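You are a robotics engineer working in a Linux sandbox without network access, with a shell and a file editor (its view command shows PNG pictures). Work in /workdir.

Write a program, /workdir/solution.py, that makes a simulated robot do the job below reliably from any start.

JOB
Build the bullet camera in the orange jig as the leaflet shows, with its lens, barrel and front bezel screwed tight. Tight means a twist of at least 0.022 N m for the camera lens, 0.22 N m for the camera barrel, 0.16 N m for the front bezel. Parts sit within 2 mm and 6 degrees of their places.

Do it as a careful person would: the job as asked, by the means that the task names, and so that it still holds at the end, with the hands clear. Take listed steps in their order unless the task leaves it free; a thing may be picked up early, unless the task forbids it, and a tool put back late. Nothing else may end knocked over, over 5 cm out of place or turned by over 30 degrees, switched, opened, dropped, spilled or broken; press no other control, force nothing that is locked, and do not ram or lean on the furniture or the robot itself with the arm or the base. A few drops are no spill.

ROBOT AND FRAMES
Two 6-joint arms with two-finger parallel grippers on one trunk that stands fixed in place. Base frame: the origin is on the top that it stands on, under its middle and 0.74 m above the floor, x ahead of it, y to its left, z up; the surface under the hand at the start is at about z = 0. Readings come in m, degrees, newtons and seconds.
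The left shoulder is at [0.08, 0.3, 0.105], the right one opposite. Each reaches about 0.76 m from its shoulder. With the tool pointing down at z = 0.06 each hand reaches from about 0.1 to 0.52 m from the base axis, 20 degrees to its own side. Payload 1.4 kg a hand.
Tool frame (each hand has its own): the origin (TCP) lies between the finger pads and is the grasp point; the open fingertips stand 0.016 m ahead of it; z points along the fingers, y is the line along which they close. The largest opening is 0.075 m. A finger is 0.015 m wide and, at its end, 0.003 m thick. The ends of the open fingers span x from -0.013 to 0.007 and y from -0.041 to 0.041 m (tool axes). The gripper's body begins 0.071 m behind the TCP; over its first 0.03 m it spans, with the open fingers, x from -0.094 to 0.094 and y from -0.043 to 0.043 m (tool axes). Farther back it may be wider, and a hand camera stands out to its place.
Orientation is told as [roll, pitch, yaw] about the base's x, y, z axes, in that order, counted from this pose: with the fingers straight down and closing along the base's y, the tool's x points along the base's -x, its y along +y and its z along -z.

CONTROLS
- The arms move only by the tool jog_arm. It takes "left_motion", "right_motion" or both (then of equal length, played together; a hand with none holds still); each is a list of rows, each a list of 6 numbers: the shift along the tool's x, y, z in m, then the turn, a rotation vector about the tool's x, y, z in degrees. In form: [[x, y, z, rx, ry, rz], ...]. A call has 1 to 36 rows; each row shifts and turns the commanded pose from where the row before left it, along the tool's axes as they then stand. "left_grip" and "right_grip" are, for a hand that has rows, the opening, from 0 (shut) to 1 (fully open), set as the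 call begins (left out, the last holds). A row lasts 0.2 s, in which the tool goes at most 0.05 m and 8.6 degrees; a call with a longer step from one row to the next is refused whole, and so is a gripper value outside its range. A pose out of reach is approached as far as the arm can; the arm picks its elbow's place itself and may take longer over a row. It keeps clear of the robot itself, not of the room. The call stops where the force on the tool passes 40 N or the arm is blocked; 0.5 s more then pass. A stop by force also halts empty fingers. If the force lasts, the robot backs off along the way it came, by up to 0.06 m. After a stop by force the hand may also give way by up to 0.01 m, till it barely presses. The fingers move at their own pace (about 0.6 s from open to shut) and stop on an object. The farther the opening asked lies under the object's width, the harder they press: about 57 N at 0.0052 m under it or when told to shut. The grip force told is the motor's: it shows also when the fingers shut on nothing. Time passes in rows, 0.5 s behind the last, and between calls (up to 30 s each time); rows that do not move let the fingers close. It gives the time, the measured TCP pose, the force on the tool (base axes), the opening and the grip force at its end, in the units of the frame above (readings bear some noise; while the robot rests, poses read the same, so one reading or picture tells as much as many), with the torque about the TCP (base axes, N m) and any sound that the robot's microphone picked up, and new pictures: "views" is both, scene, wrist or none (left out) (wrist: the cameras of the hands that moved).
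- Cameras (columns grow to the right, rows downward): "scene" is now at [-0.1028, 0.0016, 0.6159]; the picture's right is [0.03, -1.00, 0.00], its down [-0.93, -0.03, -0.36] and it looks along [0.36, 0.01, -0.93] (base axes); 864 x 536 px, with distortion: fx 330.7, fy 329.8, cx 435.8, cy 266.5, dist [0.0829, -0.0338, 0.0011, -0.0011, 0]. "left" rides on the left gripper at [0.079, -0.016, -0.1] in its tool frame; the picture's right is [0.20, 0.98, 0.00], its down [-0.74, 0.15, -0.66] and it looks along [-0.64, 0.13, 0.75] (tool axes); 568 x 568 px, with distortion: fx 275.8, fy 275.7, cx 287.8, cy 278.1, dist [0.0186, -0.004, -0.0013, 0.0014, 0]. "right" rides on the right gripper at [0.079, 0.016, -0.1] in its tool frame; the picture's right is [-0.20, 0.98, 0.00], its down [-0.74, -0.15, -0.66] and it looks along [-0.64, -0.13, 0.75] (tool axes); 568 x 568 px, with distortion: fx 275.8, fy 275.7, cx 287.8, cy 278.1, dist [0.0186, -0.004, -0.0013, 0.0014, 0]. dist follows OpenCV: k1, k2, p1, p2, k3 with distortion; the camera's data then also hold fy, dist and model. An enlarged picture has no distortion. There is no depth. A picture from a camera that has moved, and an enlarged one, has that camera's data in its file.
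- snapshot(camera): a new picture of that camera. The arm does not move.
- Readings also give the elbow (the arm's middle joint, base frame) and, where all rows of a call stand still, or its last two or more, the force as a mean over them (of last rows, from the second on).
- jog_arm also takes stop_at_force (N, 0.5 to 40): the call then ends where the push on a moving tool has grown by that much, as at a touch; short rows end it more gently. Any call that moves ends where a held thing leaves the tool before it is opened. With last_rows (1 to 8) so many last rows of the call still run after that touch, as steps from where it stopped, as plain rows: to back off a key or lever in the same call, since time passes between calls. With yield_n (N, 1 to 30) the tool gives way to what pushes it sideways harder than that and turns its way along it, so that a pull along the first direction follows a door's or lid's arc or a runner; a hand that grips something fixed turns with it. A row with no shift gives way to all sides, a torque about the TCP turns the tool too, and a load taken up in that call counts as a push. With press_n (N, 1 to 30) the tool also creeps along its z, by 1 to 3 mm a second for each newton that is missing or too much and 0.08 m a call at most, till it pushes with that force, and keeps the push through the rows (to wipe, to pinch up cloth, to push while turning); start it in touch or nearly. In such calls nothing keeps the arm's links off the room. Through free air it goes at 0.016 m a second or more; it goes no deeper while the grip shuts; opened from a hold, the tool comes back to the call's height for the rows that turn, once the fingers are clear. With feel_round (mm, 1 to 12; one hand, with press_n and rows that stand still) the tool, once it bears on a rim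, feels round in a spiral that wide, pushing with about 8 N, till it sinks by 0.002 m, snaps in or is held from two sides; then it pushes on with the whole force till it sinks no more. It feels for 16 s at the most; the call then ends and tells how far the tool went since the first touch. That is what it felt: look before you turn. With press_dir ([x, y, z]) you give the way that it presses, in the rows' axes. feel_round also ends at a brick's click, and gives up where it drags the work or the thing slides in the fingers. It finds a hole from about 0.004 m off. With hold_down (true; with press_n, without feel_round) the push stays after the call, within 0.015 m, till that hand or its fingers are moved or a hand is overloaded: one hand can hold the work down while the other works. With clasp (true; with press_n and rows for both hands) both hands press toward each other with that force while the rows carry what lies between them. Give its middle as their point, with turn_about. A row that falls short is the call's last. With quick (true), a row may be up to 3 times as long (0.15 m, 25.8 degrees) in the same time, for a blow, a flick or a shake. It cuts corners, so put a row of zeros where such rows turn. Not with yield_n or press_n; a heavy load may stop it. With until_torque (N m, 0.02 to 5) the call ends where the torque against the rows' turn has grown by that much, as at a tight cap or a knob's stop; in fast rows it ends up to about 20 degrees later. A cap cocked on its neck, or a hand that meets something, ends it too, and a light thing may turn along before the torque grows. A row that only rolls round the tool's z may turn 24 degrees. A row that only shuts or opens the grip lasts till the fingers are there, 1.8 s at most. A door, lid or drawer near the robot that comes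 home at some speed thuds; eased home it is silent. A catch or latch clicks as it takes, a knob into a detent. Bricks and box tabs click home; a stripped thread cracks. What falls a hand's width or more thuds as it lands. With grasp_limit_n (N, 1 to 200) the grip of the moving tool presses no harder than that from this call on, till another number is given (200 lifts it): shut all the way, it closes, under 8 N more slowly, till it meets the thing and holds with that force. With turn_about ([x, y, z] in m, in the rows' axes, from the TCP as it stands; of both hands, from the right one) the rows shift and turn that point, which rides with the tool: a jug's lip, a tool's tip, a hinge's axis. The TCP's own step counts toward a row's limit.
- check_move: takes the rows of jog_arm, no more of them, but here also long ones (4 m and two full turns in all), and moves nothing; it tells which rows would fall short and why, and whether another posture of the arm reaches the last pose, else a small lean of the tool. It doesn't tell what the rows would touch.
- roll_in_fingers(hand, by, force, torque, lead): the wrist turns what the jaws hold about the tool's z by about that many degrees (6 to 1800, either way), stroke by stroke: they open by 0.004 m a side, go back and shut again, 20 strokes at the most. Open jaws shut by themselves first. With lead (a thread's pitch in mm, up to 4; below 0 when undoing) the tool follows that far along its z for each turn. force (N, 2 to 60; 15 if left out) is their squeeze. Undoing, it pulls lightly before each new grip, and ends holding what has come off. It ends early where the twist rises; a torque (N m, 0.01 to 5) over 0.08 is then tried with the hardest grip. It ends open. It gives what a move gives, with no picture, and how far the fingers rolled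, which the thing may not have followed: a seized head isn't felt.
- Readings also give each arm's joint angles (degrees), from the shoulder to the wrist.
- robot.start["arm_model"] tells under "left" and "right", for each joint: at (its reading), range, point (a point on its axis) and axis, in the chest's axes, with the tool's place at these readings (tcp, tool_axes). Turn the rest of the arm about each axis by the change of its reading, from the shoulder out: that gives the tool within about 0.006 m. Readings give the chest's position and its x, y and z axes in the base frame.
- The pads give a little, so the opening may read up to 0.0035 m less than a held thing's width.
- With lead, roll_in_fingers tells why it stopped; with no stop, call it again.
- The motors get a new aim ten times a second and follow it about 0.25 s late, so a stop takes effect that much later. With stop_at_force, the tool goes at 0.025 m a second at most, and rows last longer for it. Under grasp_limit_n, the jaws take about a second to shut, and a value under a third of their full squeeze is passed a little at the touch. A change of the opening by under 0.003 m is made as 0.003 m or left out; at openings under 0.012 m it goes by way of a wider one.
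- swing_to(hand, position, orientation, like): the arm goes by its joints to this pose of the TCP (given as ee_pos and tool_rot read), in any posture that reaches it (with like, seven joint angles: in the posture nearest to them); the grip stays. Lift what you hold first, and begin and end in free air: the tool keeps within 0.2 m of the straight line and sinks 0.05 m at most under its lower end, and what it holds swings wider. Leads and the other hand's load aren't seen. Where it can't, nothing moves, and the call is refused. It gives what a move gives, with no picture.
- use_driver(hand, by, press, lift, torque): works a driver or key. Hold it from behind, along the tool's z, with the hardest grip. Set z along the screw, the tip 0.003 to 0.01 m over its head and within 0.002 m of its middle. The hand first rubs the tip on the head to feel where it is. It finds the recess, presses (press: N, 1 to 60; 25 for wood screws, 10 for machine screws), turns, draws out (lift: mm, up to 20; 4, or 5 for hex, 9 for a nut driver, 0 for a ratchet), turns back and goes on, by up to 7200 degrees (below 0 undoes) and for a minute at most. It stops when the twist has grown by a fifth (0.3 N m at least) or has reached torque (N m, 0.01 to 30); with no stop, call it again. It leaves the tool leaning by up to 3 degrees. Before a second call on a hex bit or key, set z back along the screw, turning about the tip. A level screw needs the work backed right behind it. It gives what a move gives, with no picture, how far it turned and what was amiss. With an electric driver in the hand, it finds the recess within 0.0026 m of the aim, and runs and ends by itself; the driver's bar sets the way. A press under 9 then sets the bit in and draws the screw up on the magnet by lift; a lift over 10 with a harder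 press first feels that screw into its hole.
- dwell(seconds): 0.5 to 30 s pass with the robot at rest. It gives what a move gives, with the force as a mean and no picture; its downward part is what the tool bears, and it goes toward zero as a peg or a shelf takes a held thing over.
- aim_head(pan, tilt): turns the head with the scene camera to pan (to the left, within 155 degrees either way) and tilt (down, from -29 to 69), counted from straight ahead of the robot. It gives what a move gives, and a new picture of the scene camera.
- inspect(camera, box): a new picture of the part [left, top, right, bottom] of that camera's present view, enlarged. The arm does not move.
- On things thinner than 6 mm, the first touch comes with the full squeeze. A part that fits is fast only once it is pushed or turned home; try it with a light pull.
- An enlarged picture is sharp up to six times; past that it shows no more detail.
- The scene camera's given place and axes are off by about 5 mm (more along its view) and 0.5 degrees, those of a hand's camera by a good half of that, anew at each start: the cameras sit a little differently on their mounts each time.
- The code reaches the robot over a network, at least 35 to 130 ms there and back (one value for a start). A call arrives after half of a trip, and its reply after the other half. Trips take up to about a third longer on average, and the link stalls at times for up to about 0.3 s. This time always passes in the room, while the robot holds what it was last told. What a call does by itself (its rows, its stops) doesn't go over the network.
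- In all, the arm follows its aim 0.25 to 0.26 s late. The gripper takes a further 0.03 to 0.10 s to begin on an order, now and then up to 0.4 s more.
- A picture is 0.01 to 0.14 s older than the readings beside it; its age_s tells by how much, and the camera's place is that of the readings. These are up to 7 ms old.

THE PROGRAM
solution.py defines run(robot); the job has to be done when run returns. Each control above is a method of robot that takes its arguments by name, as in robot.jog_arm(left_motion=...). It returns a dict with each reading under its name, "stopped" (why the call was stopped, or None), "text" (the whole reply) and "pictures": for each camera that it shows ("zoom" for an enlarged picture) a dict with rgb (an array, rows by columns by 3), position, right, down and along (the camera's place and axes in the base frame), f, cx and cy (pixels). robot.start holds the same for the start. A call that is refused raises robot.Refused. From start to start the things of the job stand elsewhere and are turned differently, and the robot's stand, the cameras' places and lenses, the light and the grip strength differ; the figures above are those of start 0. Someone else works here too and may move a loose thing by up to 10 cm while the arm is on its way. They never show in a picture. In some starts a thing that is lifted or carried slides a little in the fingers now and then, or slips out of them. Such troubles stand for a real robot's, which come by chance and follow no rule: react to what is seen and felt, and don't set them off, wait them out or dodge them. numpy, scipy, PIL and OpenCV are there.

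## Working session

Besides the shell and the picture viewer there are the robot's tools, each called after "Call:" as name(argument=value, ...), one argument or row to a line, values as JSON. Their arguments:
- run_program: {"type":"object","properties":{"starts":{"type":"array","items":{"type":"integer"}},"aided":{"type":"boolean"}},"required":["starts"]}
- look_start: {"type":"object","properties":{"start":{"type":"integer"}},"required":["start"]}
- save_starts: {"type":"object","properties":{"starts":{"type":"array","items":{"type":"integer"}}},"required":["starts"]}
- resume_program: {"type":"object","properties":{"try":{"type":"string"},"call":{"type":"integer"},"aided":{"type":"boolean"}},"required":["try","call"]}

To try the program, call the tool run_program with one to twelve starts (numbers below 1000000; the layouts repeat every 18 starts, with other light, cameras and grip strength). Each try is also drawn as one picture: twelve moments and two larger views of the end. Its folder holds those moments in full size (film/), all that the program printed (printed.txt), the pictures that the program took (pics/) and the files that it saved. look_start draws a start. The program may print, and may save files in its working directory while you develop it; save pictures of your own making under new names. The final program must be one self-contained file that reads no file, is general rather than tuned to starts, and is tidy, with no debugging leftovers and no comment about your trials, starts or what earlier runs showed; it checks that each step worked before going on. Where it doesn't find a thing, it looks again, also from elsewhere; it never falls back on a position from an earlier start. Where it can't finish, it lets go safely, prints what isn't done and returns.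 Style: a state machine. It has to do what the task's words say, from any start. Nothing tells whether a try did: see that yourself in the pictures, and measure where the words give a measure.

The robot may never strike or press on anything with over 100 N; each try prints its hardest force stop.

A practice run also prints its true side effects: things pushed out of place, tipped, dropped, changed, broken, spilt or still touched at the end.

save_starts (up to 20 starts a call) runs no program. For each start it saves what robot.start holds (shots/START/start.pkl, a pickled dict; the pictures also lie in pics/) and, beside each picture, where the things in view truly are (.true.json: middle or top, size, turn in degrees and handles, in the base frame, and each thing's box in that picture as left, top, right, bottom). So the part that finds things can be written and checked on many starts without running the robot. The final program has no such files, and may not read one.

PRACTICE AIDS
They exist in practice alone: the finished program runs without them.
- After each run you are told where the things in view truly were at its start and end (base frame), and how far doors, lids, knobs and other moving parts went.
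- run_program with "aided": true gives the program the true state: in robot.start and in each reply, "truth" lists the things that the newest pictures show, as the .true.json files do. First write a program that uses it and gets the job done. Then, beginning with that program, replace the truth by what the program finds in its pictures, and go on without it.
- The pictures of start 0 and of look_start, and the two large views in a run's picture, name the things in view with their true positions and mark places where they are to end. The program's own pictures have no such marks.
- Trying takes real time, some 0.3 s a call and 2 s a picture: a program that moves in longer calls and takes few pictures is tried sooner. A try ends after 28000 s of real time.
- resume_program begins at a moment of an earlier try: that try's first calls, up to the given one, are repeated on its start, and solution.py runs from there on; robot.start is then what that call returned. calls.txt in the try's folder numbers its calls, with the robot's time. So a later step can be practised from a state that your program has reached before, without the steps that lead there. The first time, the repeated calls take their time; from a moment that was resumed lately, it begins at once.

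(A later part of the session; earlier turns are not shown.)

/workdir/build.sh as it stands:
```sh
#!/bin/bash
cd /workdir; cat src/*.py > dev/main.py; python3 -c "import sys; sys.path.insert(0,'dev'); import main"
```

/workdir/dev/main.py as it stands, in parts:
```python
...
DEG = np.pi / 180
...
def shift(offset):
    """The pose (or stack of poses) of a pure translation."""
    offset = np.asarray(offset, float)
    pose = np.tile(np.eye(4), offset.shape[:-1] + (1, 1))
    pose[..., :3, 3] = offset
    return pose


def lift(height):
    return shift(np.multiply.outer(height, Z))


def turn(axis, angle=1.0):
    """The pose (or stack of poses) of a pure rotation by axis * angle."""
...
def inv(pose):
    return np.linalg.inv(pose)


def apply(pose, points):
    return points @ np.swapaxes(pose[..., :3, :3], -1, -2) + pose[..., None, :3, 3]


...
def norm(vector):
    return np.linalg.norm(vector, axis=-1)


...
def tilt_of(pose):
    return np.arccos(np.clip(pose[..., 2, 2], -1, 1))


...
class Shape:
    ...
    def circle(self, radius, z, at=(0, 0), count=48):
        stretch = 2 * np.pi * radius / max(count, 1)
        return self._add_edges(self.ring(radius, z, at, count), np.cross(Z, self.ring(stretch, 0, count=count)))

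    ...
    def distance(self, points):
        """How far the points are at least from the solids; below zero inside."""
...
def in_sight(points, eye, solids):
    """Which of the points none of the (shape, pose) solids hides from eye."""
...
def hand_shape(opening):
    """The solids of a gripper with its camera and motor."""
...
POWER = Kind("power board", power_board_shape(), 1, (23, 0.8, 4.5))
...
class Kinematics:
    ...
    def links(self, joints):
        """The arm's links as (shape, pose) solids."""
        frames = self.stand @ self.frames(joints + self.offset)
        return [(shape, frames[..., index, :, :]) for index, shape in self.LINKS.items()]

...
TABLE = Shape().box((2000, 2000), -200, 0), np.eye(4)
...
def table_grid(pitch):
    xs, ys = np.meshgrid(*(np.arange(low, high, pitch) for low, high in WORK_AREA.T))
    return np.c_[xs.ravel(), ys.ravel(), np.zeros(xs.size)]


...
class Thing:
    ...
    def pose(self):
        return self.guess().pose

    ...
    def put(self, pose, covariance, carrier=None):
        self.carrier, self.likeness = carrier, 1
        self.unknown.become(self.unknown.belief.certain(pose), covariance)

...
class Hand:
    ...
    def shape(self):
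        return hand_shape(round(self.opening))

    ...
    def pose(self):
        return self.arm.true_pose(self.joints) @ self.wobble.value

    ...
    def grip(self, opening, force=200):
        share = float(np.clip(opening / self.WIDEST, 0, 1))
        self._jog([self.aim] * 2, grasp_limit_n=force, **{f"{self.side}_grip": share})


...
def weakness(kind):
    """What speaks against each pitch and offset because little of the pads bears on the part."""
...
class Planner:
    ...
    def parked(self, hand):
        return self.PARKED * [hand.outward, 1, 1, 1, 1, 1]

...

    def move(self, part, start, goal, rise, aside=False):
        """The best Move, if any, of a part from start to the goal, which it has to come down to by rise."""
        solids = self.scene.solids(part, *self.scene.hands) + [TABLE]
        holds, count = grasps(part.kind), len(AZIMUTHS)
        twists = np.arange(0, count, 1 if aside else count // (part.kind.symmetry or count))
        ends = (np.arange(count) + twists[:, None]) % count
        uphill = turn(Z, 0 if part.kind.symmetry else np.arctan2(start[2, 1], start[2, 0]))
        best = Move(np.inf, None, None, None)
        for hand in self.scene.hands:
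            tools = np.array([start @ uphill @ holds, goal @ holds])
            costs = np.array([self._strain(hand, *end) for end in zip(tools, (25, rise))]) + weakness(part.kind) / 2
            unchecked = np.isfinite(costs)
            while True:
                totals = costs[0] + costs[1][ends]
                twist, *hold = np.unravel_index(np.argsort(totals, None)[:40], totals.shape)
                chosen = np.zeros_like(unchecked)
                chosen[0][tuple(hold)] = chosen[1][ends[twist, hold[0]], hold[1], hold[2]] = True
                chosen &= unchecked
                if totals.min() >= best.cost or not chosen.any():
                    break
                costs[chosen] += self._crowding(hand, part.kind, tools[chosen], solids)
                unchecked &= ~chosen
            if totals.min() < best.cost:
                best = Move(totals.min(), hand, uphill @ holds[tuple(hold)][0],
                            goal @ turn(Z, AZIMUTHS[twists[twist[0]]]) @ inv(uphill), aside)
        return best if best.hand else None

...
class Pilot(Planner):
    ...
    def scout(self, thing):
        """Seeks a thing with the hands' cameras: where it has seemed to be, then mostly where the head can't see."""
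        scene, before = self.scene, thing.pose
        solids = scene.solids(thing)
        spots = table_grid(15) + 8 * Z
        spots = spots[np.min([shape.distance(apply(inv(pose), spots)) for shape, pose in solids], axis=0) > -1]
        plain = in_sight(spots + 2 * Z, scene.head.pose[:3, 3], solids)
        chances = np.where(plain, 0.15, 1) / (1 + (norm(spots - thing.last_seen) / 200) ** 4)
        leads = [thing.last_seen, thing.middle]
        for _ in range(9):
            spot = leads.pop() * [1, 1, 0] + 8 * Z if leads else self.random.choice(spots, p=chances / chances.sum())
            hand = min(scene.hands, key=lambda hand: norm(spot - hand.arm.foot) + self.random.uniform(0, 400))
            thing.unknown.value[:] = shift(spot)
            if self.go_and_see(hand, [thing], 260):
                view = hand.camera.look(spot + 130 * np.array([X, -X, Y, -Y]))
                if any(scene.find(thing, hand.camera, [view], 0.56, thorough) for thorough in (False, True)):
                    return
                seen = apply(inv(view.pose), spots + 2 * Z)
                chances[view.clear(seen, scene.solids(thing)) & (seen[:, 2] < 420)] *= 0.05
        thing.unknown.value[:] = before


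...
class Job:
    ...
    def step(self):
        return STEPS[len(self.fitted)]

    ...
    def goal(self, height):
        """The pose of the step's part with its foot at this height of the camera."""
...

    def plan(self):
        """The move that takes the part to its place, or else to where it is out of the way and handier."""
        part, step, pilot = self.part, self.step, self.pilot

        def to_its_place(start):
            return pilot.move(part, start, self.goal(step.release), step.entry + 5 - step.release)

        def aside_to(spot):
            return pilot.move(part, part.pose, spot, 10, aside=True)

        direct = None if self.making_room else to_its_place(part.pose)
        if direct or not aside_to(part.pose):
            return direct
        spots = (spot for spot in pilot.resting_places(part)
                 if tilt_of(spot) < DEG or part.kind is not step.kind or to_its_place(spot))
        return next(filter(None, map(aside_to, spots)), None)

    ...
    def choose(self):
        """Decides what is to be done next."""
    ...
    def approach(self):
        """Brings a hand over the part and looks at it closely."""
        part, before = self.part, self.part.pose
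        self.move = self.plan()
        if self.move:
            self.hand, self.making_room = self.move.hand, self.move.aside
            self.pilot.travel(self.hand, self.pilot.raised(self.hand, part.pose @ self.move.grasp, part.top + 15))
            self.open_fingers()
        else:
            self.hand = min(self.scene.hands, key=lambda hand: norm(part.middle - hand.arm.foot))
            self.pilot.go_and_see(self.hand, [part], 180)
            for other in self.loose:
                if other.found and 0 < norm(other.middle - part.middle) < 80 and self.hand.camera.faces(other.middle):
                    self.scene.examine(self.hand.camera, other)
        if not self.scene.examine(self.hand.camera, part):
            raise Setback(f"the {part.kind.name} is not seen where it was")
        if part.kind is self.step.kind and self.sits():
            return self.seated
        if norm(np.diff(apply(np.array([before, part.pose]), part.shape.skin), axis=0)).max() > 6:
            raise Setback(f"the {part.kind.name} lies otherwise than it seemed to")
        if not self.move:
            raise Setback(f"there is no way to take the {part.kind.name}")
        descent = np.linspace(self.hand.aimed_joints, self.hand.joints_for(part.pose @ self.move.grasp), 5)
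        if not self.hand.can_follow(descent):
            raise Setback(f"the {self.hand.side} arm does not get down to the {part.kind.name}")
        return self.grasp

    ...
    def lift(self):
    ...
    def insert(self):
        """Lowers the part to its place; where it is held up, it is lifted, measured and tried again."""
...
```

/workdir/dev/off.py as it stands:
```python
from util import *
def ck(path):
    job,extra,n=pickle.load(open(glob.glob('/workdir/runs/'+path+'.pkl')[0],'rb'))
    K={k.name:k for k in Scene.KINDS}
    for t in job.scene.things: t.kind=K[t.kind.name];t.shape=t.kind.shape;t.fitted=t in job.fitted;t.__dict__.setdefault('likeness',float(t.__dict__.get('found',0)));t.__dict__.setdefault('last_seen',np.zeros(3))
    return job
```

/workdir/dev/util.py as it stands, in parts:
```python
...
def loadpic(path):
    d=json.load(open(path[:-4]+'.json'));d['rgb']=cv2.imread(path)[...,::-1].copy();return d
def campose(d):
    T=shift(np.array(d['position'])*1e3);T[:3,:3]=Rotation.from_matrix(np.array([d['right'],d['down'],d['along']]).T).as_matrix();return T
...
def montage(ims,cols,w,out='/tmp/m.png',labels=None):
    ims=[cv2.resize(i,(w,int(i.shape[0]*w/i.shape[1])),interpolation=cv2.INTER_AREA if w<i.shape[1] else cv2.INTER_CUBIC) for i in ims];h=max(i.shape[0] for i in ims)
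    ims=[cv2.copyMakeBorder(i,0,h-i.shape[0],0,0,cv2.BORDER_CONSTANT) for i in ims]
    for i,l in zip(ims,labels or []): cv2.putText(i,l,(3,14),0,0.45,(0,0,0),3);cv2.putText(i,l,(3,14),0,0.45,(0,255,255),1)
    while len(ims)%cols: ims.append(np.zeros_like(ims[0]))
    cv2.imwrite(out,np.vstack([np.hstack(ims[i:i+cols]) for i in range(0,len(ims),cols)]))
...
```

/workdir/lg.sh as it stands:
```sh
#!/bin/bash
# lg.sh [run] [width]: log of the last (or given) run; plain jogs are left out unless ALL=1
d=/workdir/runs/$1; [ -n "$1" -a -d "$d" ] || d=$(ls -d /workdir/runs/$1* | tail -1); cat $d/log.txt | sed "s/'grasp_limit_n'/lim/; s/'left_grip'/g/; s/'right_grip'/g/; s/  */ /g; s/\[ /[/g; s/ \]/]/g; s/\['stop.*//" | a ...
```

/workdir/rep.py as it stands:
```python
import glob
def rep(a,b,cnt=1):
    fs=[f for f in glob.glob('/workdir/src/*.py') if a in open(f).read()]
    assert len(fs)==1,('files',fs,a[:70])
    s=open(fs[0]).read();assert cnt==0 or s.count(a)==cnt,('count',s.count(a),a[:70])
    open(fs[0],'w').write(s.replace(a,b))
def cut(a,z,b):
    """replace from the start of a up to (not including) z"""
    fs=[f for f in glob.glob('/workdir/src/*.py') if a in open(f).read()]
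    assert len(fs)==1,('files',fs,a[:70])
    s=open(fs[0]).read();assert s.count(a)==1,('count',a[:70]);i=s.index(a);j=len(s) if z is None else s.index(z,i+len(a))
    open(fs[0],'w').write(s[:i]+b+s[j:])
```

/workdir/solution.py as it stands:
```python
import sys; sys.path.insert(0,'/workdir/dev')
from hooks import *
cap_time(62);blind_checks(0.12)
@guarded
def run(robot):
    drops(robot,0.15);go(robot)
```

```bash
cd /workdir; sed -n 1,75p src/g_hand.py; cat dev/util.py | head -60; ls runs/060_start102/pics | sed -n 400,404p; cat runs/060_start102/pics/$(ls runs/060_start102/pics | grep json | sed -n 200p)
```

```text
# ---------------------------------------------------------------- the robot

class Link:
    """Calls the robot and keeps its latest readings."""

    def __init__(self, robot):
        self.robot = robot
        self.readings = dict(robot.start)

    def __call__(self, control, **arguments):
        try:
            reply = getattr(self.robot, control)(**arguments)
        except self.robot.Refused as refusal:
            raise Setback(f"{control} was refused: {refusal}") from refusal
        self.readings.update(reply)
        return reply


def pose_of_picture(picture):
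    axes = np.column_stack([picture["right"], picture["down"], picture["along"]])
    return shift(1000 * np.array(picture["position"])) @ turn(Rotation.from_matrix(axes).as_rotvec())


class Camera:
    """A camera on a carrier, the head or a hand, with a mount that is only roughly known."""

    def __init__(self, link, name, carrier, mount):
        self.link, self.name, self.carrier, self.mount = link, name, carrier, mount
        self.lens = link.robot.start["pictures"][name]
        self.size = np.array(self.lens["rgb"].shape[1::-1])

    def guess(self):
        return self.carrier.guess() @ self.mount.guess()

    def pixels(self, points):
        points = apply(inv(self.guess().pose), points)
        flat = np.clip(points[:, :2] / np.maximum(points[:, 2:], 1), -1.3, 1.3)
        square = (flat ** 2).sum(1, keepdims=True)
        first, second = self.lens.get("dist", (0, 0))[:2]
        return flat * (1 + first * square + second * square ** 2) * self.lens["f"] + [self.lens["cx"], self.lens["cy"]]

    def faces(self, point):
        pixel = self.pixels(point[None])[0]
        return (pixel > 20).all() and (pixel < self.size - 20).all()

    def look(self, points):
        """An enlarged picture that takes in the points."""
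        pixels = np.clip(self.pixels(points), 0, self.size)
        half = self.size / 2 * np.clip((np.ptp(pixels, axis=0) / self.size).max(), 1 / 6, 1)
        middle = np.clip((pixels.min(0) + pixels.max(0)) / 2, half, self.size - half)
        box = np.rint([*(middle - half), *(middle + half)]).astype(int).tolist()
        return View(self.link("inspect", camera=self.name, box=box)["pictures"]["zoom"], self.guess().pose)


class Head:
    def __init__(self, link, belief):
        self.link, self.belief = link, belief
        self.pose = pose_of_picture(link.robot.start["pictures"]["scene"])
        self.camera = Camera(link, "scene", self, Unknown(belief, np.eye(4), spread(5, 9, 0.5, 0.5)))

    def guess(self):
        return self.belief.certain(self.pose)

    def aim(self, pan, tilt):
        self.pose = pose_of_picture(self.link("aim_head", pan=pan, tilt=tilt)["pictures"]["scene"])
        self.camera.mount.loosen(spread(0.5, 0.5, 0.1, 0.1))


class Hand:
    """One arm with its gripper and camera. Poses are true ones; joint angles are as read."""
    WIDEST = 75
    SHORT = "out of reach"
    # What the arm's calibration leaves unexplained, and over what travel that changes.
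import sys,json,glob,pickle,os,time; sys.path.insert(0,'/workdir/dev')
from main import *
import main
np.set_printoptions(precision=2,suppress=True,linewidth=200)
def loadpic(path):
    d=json.load(open(path[:-4]+'.json'));d['rgb']=cv2.imread(path)[...,::-1].copy();return d
def campose(d):
    T=shift(np.array(d['position'])*1e3);T[:3,:3]=Rotation.from_matrix(np.array([d['right'],d['down'],d['along']]).T).as_matrix();return T
def load(path):
    d=loadpic(path);return View(d,campose(d))
def draw(v,items,scale=1,crop=False,others=()):
    im=cv2.resize((255*(np.clip(v.image[...,::-1],0,255)/255)**.7).astype(np.uint8),None,fx=scale,fy=scale,interpolation=cv2.INTER_CUBIC)
    for M,T in items:
        P,uv,n,_=v.outline(M,T)
        if not len(P): continue
        ok=v.clear(apply(T,P),others);w=max(1.5,.2*v.focal/T[2,3]);d,st=[a[:,4] for a in v._edges_across(uv,n,4,w)]
        for p,g,o in zip(uv,(abs(d)<w*.8)&(st>.2),ok): cv2.circle(im,tuple(int(x) for x in np.clip((p+.5)*scale-.5,-1e4,1e4)*16),16,(255,128,0) if not o else(0,255,0) if g else(0,0,255),-1,cv2.LINE_AA,4)
    if crop:
        c=(uv.min(0)+uv.max(0))/2*scale;s=min(1500,int((uv.max(0)-uv.min(0)).max()*scale*1.3)+10);im=cv2.getRectSubPix(im,(s,s),tuple(c))
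    return im
def montage(ims,cols,w,out='/tmp/m.png',labels=None):
    ims=[cv2.resize(i,(w,int(i.shape[0]*w/i.shape[1])),interpolation=cv2.INTER_AREA if w<i.shape[1] else cv2.INTER_CUBIC) for i in ims];h=max(i.shape[0] for i in ims)
    ims=[cv2.copyMakeBorder(i,0,h-i.shape[0],0,0,cv2.BORDER_CONSTANT) for i in ims]
    for i,l in zip(ims,labels or []): cv2.putText(i,l,(3,14),0,0.45,(0,0,0),3);cv2.putText(i,l,(3,14),0,0.45,(0,255,255),1)
    while len(ims)%cols: ims.append(np.zeros_like(ims[0]))
    cv2.imwrite(out,np.vstack([np.hstack(ims[i:i+cols]) for i in range(0,len(ims),cols)]))
U=np.array([1,1,1,DEG,DEG,DEG])
def fits_of(run):
    d=sorted(glob.glob('/workdir/runs/%s*'%run))[-1];J=[(f,json.load(open(f))) for f in sorted(glob.glob(d+'/pics/*zoom.json'))];f=open(d+'/fits.pkl','rb');R={}
    while 1:
        try: n,name,fo,ce,pose,cam,hid=pickle.load(f)
        except EOFError: return R
        c=sorted((norm(np.array(j['position'])*1e3-cam[:3,3]),p) for p,j in J if abs(j['f']-fo)<.01 and abs(j['cx']-ce[0])<.01 and abs(j['cy']-ce[1])<.01)
        if c: R[n]=(c[0][1][:-5]+'.png',pose,name,cam)
367_zoom.png
368_zoom.json
368_zoom.png
369_zoom.json
369_zoom.png
{"position": [0.3714, 0.244, 0.2487], "right": [-0.9655, -0.2394, 0.1028], "down": [-0.2137, 0.9534, 0.2131], "along": [-0.149, 0.1837, -0.9716], "f": 1650.6, "cx": 999.0, "cy": 305.1, "age_s": 0.115}
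```

```bash
cd /workdir; sed -n 74,86p src/f_belief.py; cat > /tmp/k2.py <<'E'
import sys; sys.path.insert(0,'/workdir/dev')
from off import *
run,lo,hi=sys.argv[1],int(sys.argv[2]),int(sys.argv[3]);tgt=np.array([[float(a) for a in sys.argv[4:7]]])
L=[l.split() for l in open(f'/workdir/runs/{run}/calls.txt')]
L=[l for l in L if l[0].isdigit()]
calls=[int(l[0]) for l in L if 'inspect' in l]
pics=sorted(glob.glob(f'/workdir/runs/{run}/pics/*_zoom.png'),key=lambda p:int(os.path.basename(p).split('_')[0]))
m=dict(zip(calls,pics));ims=[];lab=[]
for c in calls:
    if lo<c<hi and c-1 not in m:
        d=loadpic(m[c]);T=campose(d)
        if T[2,3]>600: continue
        p=apply(inv(T),tgt)[0];uv=p[:2]/p[2]*d['f']+[d['cx'],d['cy']]
        ray=T[:3,:3]@np.r_[(np.array(d['rgb'].shape[1::-1])/2-[d['cx'],d['cy']])/d['f'],1];spot=T[:3,3]-ray*T[2,3]/ray[2]
        ins=p[2]>0 and (uv>0).all() and (uv<568).all()
        print(c,T[:3,3].round(),'spot',spot[:2].round(),'f%.0f'%d['f'],uv.round() if ins else '',p[2].round() if ins else '')
        if ins:
            im=d['rgb'][...,::-1].copy();cv2.circle(im,tuple(int(a) for a in uv),35,(0,0,255),1);ims.append(im);lab.append(str(c))
if ims: montage(ims,4,450,labels=lab)
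E
python3 /tmp/k2.py 060_start102 263 640 105 32 6
```

```text
        self.loosen(covariance)


class Thing:
    """A fixture or a part. Its unknown is its pose on its carrier: a hand, another thing or the table (None)."""

    def __init__(self, belief, kind):
        self.kind, self.shape = kind, kind.shape
        self.unknown = Unknown(belief, shift([*WORK_AREA.mean(0), 0]), 0)
        self.carrier = None
        self.fitted = self.tight = False
        self.likeness = 0  # how well it matched where it was found
        self.misses = 0    # in how many close looks in a row it was not seen
297 [ 279. -149.  206.] spot [301. -37.] f515  
323 [371. 244. 249.] spot [397. 253.] f512  
337 [241.  91. 220.] spot [116. 129.] f537  
377 [  -4. -177.  243.] spot [  51. -200.] f437  
388 [229. -36. 272.] spot [ 233. -177.] f589  
432 [272. -82. 232.] spot [330. -25.] f561  
443 [287. 121. 189.] spot [ 354. -106.] f439  
466 [ 470. -154.  243.] spot [409. -92.] f488  
477 [167. 286. 192.] spot [238. 426.] f602  
491 [ 93. -60. 242.] spot [ 58. -36.] f485 [419. 387.] 242.0
503 [ 189. -201.  242.] spot [ 194. -242.] f496  
514 [209. 284. 151.] spot [304. 127.] f513  
528 [ 389. -188.  131.] spot [ 475. -343.] f497  
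575 [ 297. -154.  209.] spot [400.  26.] f409  
589 [277.  69. 235.] spot [382. -25.] f526  
612 [448. 330. 244.] spot [408. 286.] f499  
636 [325.  -6. 254.] spot [261. -28.] f498 [554. 373.] 292.0
```

View /tmp/m.png

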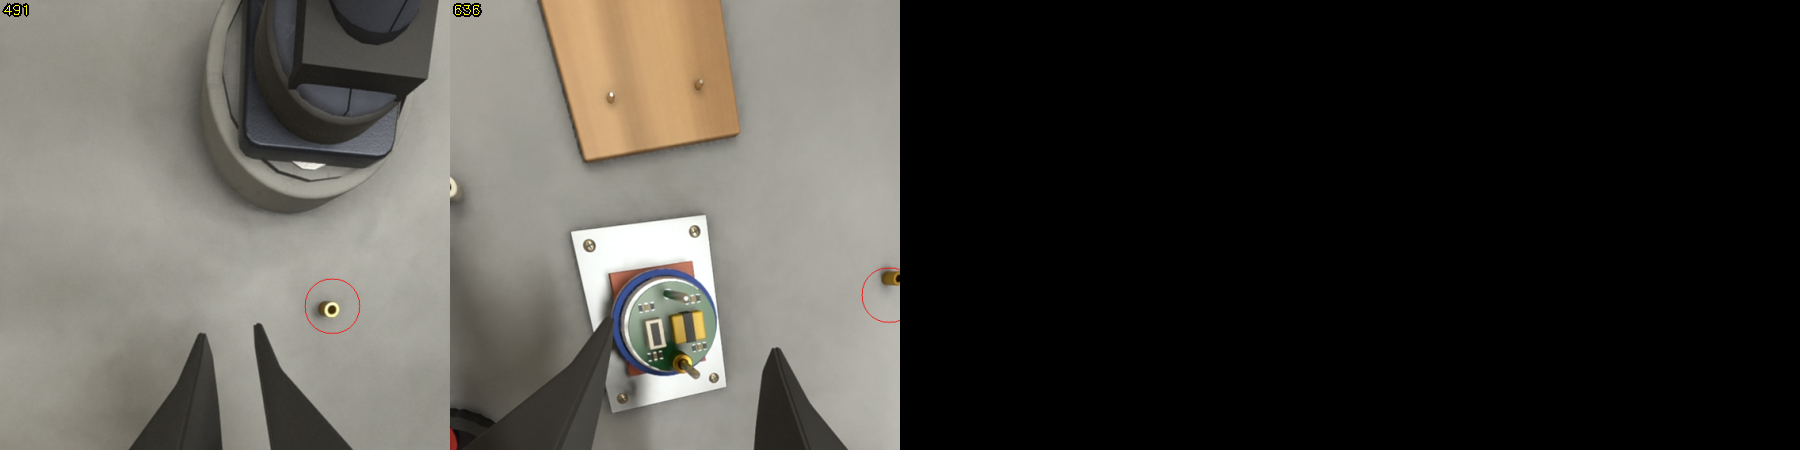

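```bash
cd /workdir; ./lg.sh 060_start111 130 | awk -F'[][]' '$2<60 || $2>268 && $2<312' | grep "brass" | grep -v "==  *\(rec\|choo\|grasp\|lift\|carry\|ins\|let\|check\)" | head -30; echo; ./lg.sh 060_start90 150 | awk -F'[][]' '$2>638 && $2<668' | grep -v "jog\|settled\|== \(cho\|rec\)" | head -24; ./lg.sh 060_start103 150 | awk -F'[][]' '$2>706 && $2<728' | grep "hood" | head -14
```

```text
[23] id brass spacer [478. -108. 6.] 0.75 [487.4 -113.2 -8.] t0.4 y-0.0 #27
[23] see s brass spacer ok s0.85 v1.00 m0.6 [2. -2.9 15.4] [480.2 -111.8 -0.1] t0.8 y-0.0 #28
[24] id brass spacer [437. -417. 6.] 0.78 [446. -432.5 -7.6] t0.3 y-0.0 #29
[24] see s brass spacer ok s0.87 v1.00 m0.7 [7.2 -2.1 14.] [439.6 -427.5 -0.1] t1.7 y0.0 #30
[272] see r brass spacer ok s0.72 v0.63 m1.1 [0.9 -0.7 -0.5] [275.6 -52. 49.3] t0.4 y157.9 #116
[273] see l brass spacer ok s0.67 v0.74 m1.2 [-2.7 0.3 3.8] [276.1 -52.5 50.8] t0.4 y157.7 #119
[273] == seated 3 brass spacer r 822s [0.1 0.5 0.] t0.4 y-110.9 
[273] SAY The brass spacer is in place.
[273] == approach 4 brass spacer r 822s 
[273] plan brass spacer inf 19.6s None
[273] plan brass spacer inf 8.4s None
[280] SAY Setback: the brass spacer is not seen where it was.
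[282] == approach 4 brass spacer r 877s 
[282] plan brass spacer inf 24.0s None
[282] plan brass spacer inf 5.7s None
[286] see r brass spacer NO s0.38 v0.14 m2.3 [0.5 -6.7 8.8] [440.1 -427.3 -0.1] t1.5 y0.0 #122
[287] SAY Setback: the brass spacer is not seen where it was.
[289] == approach 4 brass spacer r 933s 
[289] plan brass spacer inf 20.9s None
[289] plan brass spacer inf 8.9s None
[297] see r brass spacer ok s0.93 v1.00 m0.4 [0.4 -0.1 -0.1] [440.3 -427. -0.2] t0.9 y-0.0 #127
[297] SAY Setback: there is no way to take the brass spacer.
[299] == approach 4 brass spacer r 989s 
[299] plan brass spacer 3.7 8.2s ('right', '', 'lean 0', '[-23. 39. 76. 66. 1. 58.]', '[49. 17. 97. 68. 0. -42.]')
[303] see r brass spacer ok s0.85 v1.00 m0.8 [1. -0.1 1.1] [441.3 -427.4 -0.] t0.4 y-0.0 #128
[308] see r brass spacer ok s0.90 v1.00 m1.4 [0.5 0. 0.6] [441.5 -427.6 -0.] t0.0 y-0.0 #129

[639] DROP nylon spacer [295. -18. 83.]
[640] SAY Setback: the right arm was stopped: practice drop.
[643] == approach 7 nylon spacer r 2298s 
[643] plan nylon spacer 6.3 16.7s ('right', '', 'lean 0', '[37. 44. 66. 69. -5. -70.]', '[58. 2. 109. 65. -2. -41.]')
[647] see r nylon spacer ok s0.88 v1.00 m2.7 [-1.6 -1.2 -1.] [429.3 -61.8 -0.5] t2.1 y0.0 #274
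[648] == grasp 7 nylon spacer r 2332s 
[650] see r nylon spacer ok s0.84 v1.00 m0.6 [-0.1 0.3 -0.8] [429.7 -62. 0.] t0.0 y0.0 #275
[654] lower 9.3 errs [1.8 1.1 3.]
[654] SAY Setback: the fingers did not get round the nylon spacer.
[656] == approach 7 nylon spacer r 2346s 
[656] plan nylon spacer 6.6 15.1s ('right', '', 'lean 0', '[26. 34. 84. 59. -2. 111.]', '[58. 2. 109. 65. -2. -41.]')
[660] see r nylon spacer ok s0.84 v1.00 m0.4 [-0.1 -0.3 -1.1] [429.6 -61.5 -0.1] t0.1 y0.0 #276
[661] == grasp 7 nylon spacer r 2383s 
[664] see r nylon spacer ok s0.86 v1.00 m0.4 [-0. 0.2 -0.6] [429.6 -61.5 0.1] t0.0 y0.0 #277
[709] == approach 10 lens hood r 2314s 
[709] plan lens hood 2.8 4.1s ('right', '', 'lean 0', '[44. 41. 72. 66. -1. 20.]', '[45. 22. 83. 75. -2. 64.]')
[717] id lens hood [497. -93. 9.] 0.35 [503.7 -94.9 5.5] t29.8 y89.3 #280
[717] SAY Setback: the lens hood is not seen where it was.
[717] == recover 10 lens hood r 2343s 
[719] == choose 10 lens hood r 2348s 
[719] == approach 10 lens hood r 2348s 
[719] plan lens hood 3.4 3.3s ('left', '', 'lean 0', '[-46. 45. 65. 69. -2. -26.]', '[-62. 22. 82. 76. -1. 105.]')
[725] see l lens hood ok s0.92 v0.76 m0.4 [0.7 0.4 -0.4] [349.5 -7. 0.8] t1.2 y0.0 #281
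[726] == grasp 10 lens hood l 2370s 
```

```bash
cd /workdir; cp -r src /tmp/src060; python3 - <<'E'
from rep import *
rep('''    def move(self, part, start, goal, rise, aside=False):
        """The best Move, if any, of a part from start to the goal, which it has to come down to by rise."""
        solids = self.scene.solids(part, *self.scene.hands) + [TABLE]
''','''    def move(self, part, start, goal, rise, graze, aside=False):
        """The best Move, if any, of a part from start to the goal, which it has to come down to by rise.

        With graze, an open fingertip may come to rest on the table.
        """
        solids = self.scene.solids(part, *self.scene.hands) + [(TABLE[0], lift(-2.5 * graze))]
''')
rep('''    def plan(self):
''','''    def plan(self, graze=False):
''')
rep('''step.entry + 5 - step.release)

        def aside_to(spot):
            return pilot.move(part, part.pose, spot, 10, aside=True)''','''step.entry + 5 - step.release, graze)

        def aside_to(spot):
            return pilot.move(part, part.pose, spot, 10, graze, aside=True)''')
rep('''        self.move = self.plan()
''','''        self.move = self.plan()
        if not self.move and self.setbacks > 1:
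            self.move = self.plan(graze=True)
''')
rep('''np.where(plain, 0.15, 1) / (1 + (norm(spots - thing.last_seen) / 200) ** 4)
''','''np.where(plain, 0.06, 1) / (1 + (norm(spots - thing.last_seen) / 220) ** 6)
''')
rep('''            spot = leads.pop() * [1, 1, 0] + 8 * Z if leads else self.random.choice(spots, p=chances / chances.sum())
''','''            drawn = self.random.choice(spots, 4, p=chances / chances.sum())
            likeliest = max(drawn, key=lambda spot: chances[norm(spots - spot) < 90].sum())
            spot = leads.pop() * [1, 1, 0] + 8 * Z if leads else likeliest
''')
E
./build.sh; cat > /tmp/k3.py <<'E'
import sys; sys.path.insert(0,'/workdir/dev')
from off import *
j=ck('060_start110/ck/423');j.choose();p=j.part
def show(m): print(m and (round(m.cost,1),m.hand.side,m.aside,m.goal[:3,3].round(),round(tilt_of(m.goal)/DEG),'tip',apply(p.pose@m.grasp,hand_shape(round(2*p.kind.grip[0]+8)).skin)[:,2].min().round(1)))
show(j.plan());show(j.plan(True))
j=ck('060_start110/ck/213');j.choose();p=j.part;print(p.kind.name)
p.put(shift([200,20,0])@turn(Z,1),0)
show(j.plan());show(j.plan(True));print(weakness(POWER)[0])
E
python3 /tmp/k3.py &
cat > /tmp/k4.py <<'E'
import sys; sys.path.insert(0,'/workdir/dev')
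from off import *
j=ck('060_start102/ck/263');j.choose();t=j.part;s=j.scene
for h in s.hands: h.solids=lambda m=0,h=h:h.arm.links(j.pilot.parked(h))
solids=s.solids(t);spots=table_grid(15)+8*Z
spots=spots[np.min([sh.distance(apply(inv(po),spots)) for sh,po in solids],axis=0)>-1]
plain=in_sight(spots+2*Z,s.head.pose[:3,3],solids)
im=np.zeros((760,1140,3),np.uint8)
for p,q in zip(spots,plain): cv2.circle(im,(int(540-p[1]),int(700-p[0])),6,(90,90,90) if q else (0,0,255),-1)
cv2.imwrite('/tmp/m.png',cv2.resize(im,None,fx=.6,fy=.6,interpolation=cv2.INTER_AREA))
rng=np.random.default_rng(0)
T=np.array([[105,32,8],[490,-125,8],[100,350,8],[100,-350,8],[345,35,8],[108,179,8]])
for name,w,sc,pw,k in ('old',.15,200,4,1),('new',.06,220,6,4),('b',.03,220,6,1),('c',.03,220,6,4),('d',.02,220,4,4),('e',.015,220,6,2):
    first=[]
    for r in range(150):
        c=np.where(plain,w,1)/(1+(norm(spots-t.last_seen)/sc)**pw);f=np.full(len(T),99)
        for i in range(9):
            d=rng.choice(spots,k,p=c/c.sum());sp=t.last_seen if i<2 else max(d,key=lambda x:c[norm(spots-x)<90].sum())
            c[norm(spots-sp)<130]*=.05;f=np.where((norm(T-sp)<100)&(f>50),i,f)
        first.append(f<50)
    print(name,np.mean(first,0))
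E
python3 /tmp/k4.py; wait
```

```text
old [0.77 0.74 0.15 0.37 1.   0.27]
new [0.99 1.   0.13 0.5  1.   0.23]
b [0.95 0.92 0.23 0.42 1.   0.13]
c [0.98 0.99 0.19 0.73 1.   0.1 ]
d [0.97 0.99 0.82 0.83 1.   0.  ]
e [0.97 0.99 0.27 0.69 1.   0.05]
None
(np.float64(9.8), 'right', True, array([145., -28.,   8.]), 90, 'tip', np.float64(-0.1))
power board
None
(np.float64(7.3), 'right', False, array([280.,  29.,  50.]), 0, 'tip', np.float64(-0.7))
[0.   0.87 2.58  inf 1.66 1.92 1.85 2.42]
```

View /tmp/m.png

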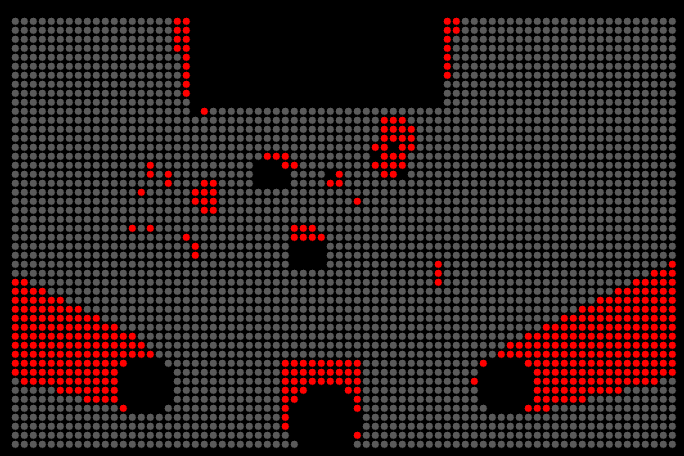

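```bash
cd /workdir; ./build.sh; cp dev/main.py solution.py; awk 'length>120' solution.py; python3 -m pyflakes solution.py 2>&1 | head -5; python3 -c "
import solution; print(solution.run)"; grep -n "open(\|pickle\|truth\|imwrite\|start 0\|TODO" solution.py | head; grep -n "\.move(" solution.py; head -32 solution.py; rm -rf /tmp/src061; cp -r src /tmp/src061; wc -l solution.py; df -h /workdir | tail -1
```

```text
python3.13: No module named pyflakes
<function run at 0x7fa47897dee0>
1876:            return pilot.move(part, start, self.goal(step.release), step.entry + 5 - step.release, graze)
1879:            return pilot.move(part, part.pose, spot, 10, graze, aside=True)
"""Builds the bullet camera in the orange jig.

The parts are found by fitting edge models to enlarged pictures. The same fits
calibrate the arms, whose readings are some degrees off. A state machine then
takes the parts in the leaflet's order: find, plan, pick, fit, screw, check.

Lengths are in mm and angles in radians; a pose is a 4 x 4 matrix.
"""
import re
from contextlib import suppress
from copy import copy
from dataclasses import dataclass
from functools import cache, cached_property
from itertools import chain, islice, product

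import cv2
import numpy as np
from scipy.spatial import ConvexHull
from scipy.spatial.transform import Rotation

DEG = np.pi / 180
X, Y, Z = np.eye(3)


class Setback(Exception):
    """A step did not work out; the state machine looks again and retries."""


class NoWay(Setback):
    """A move can't be planned; nothing has moved."""


2236 solution.py
/dev/vda        252G   15G   67G  19% /
```

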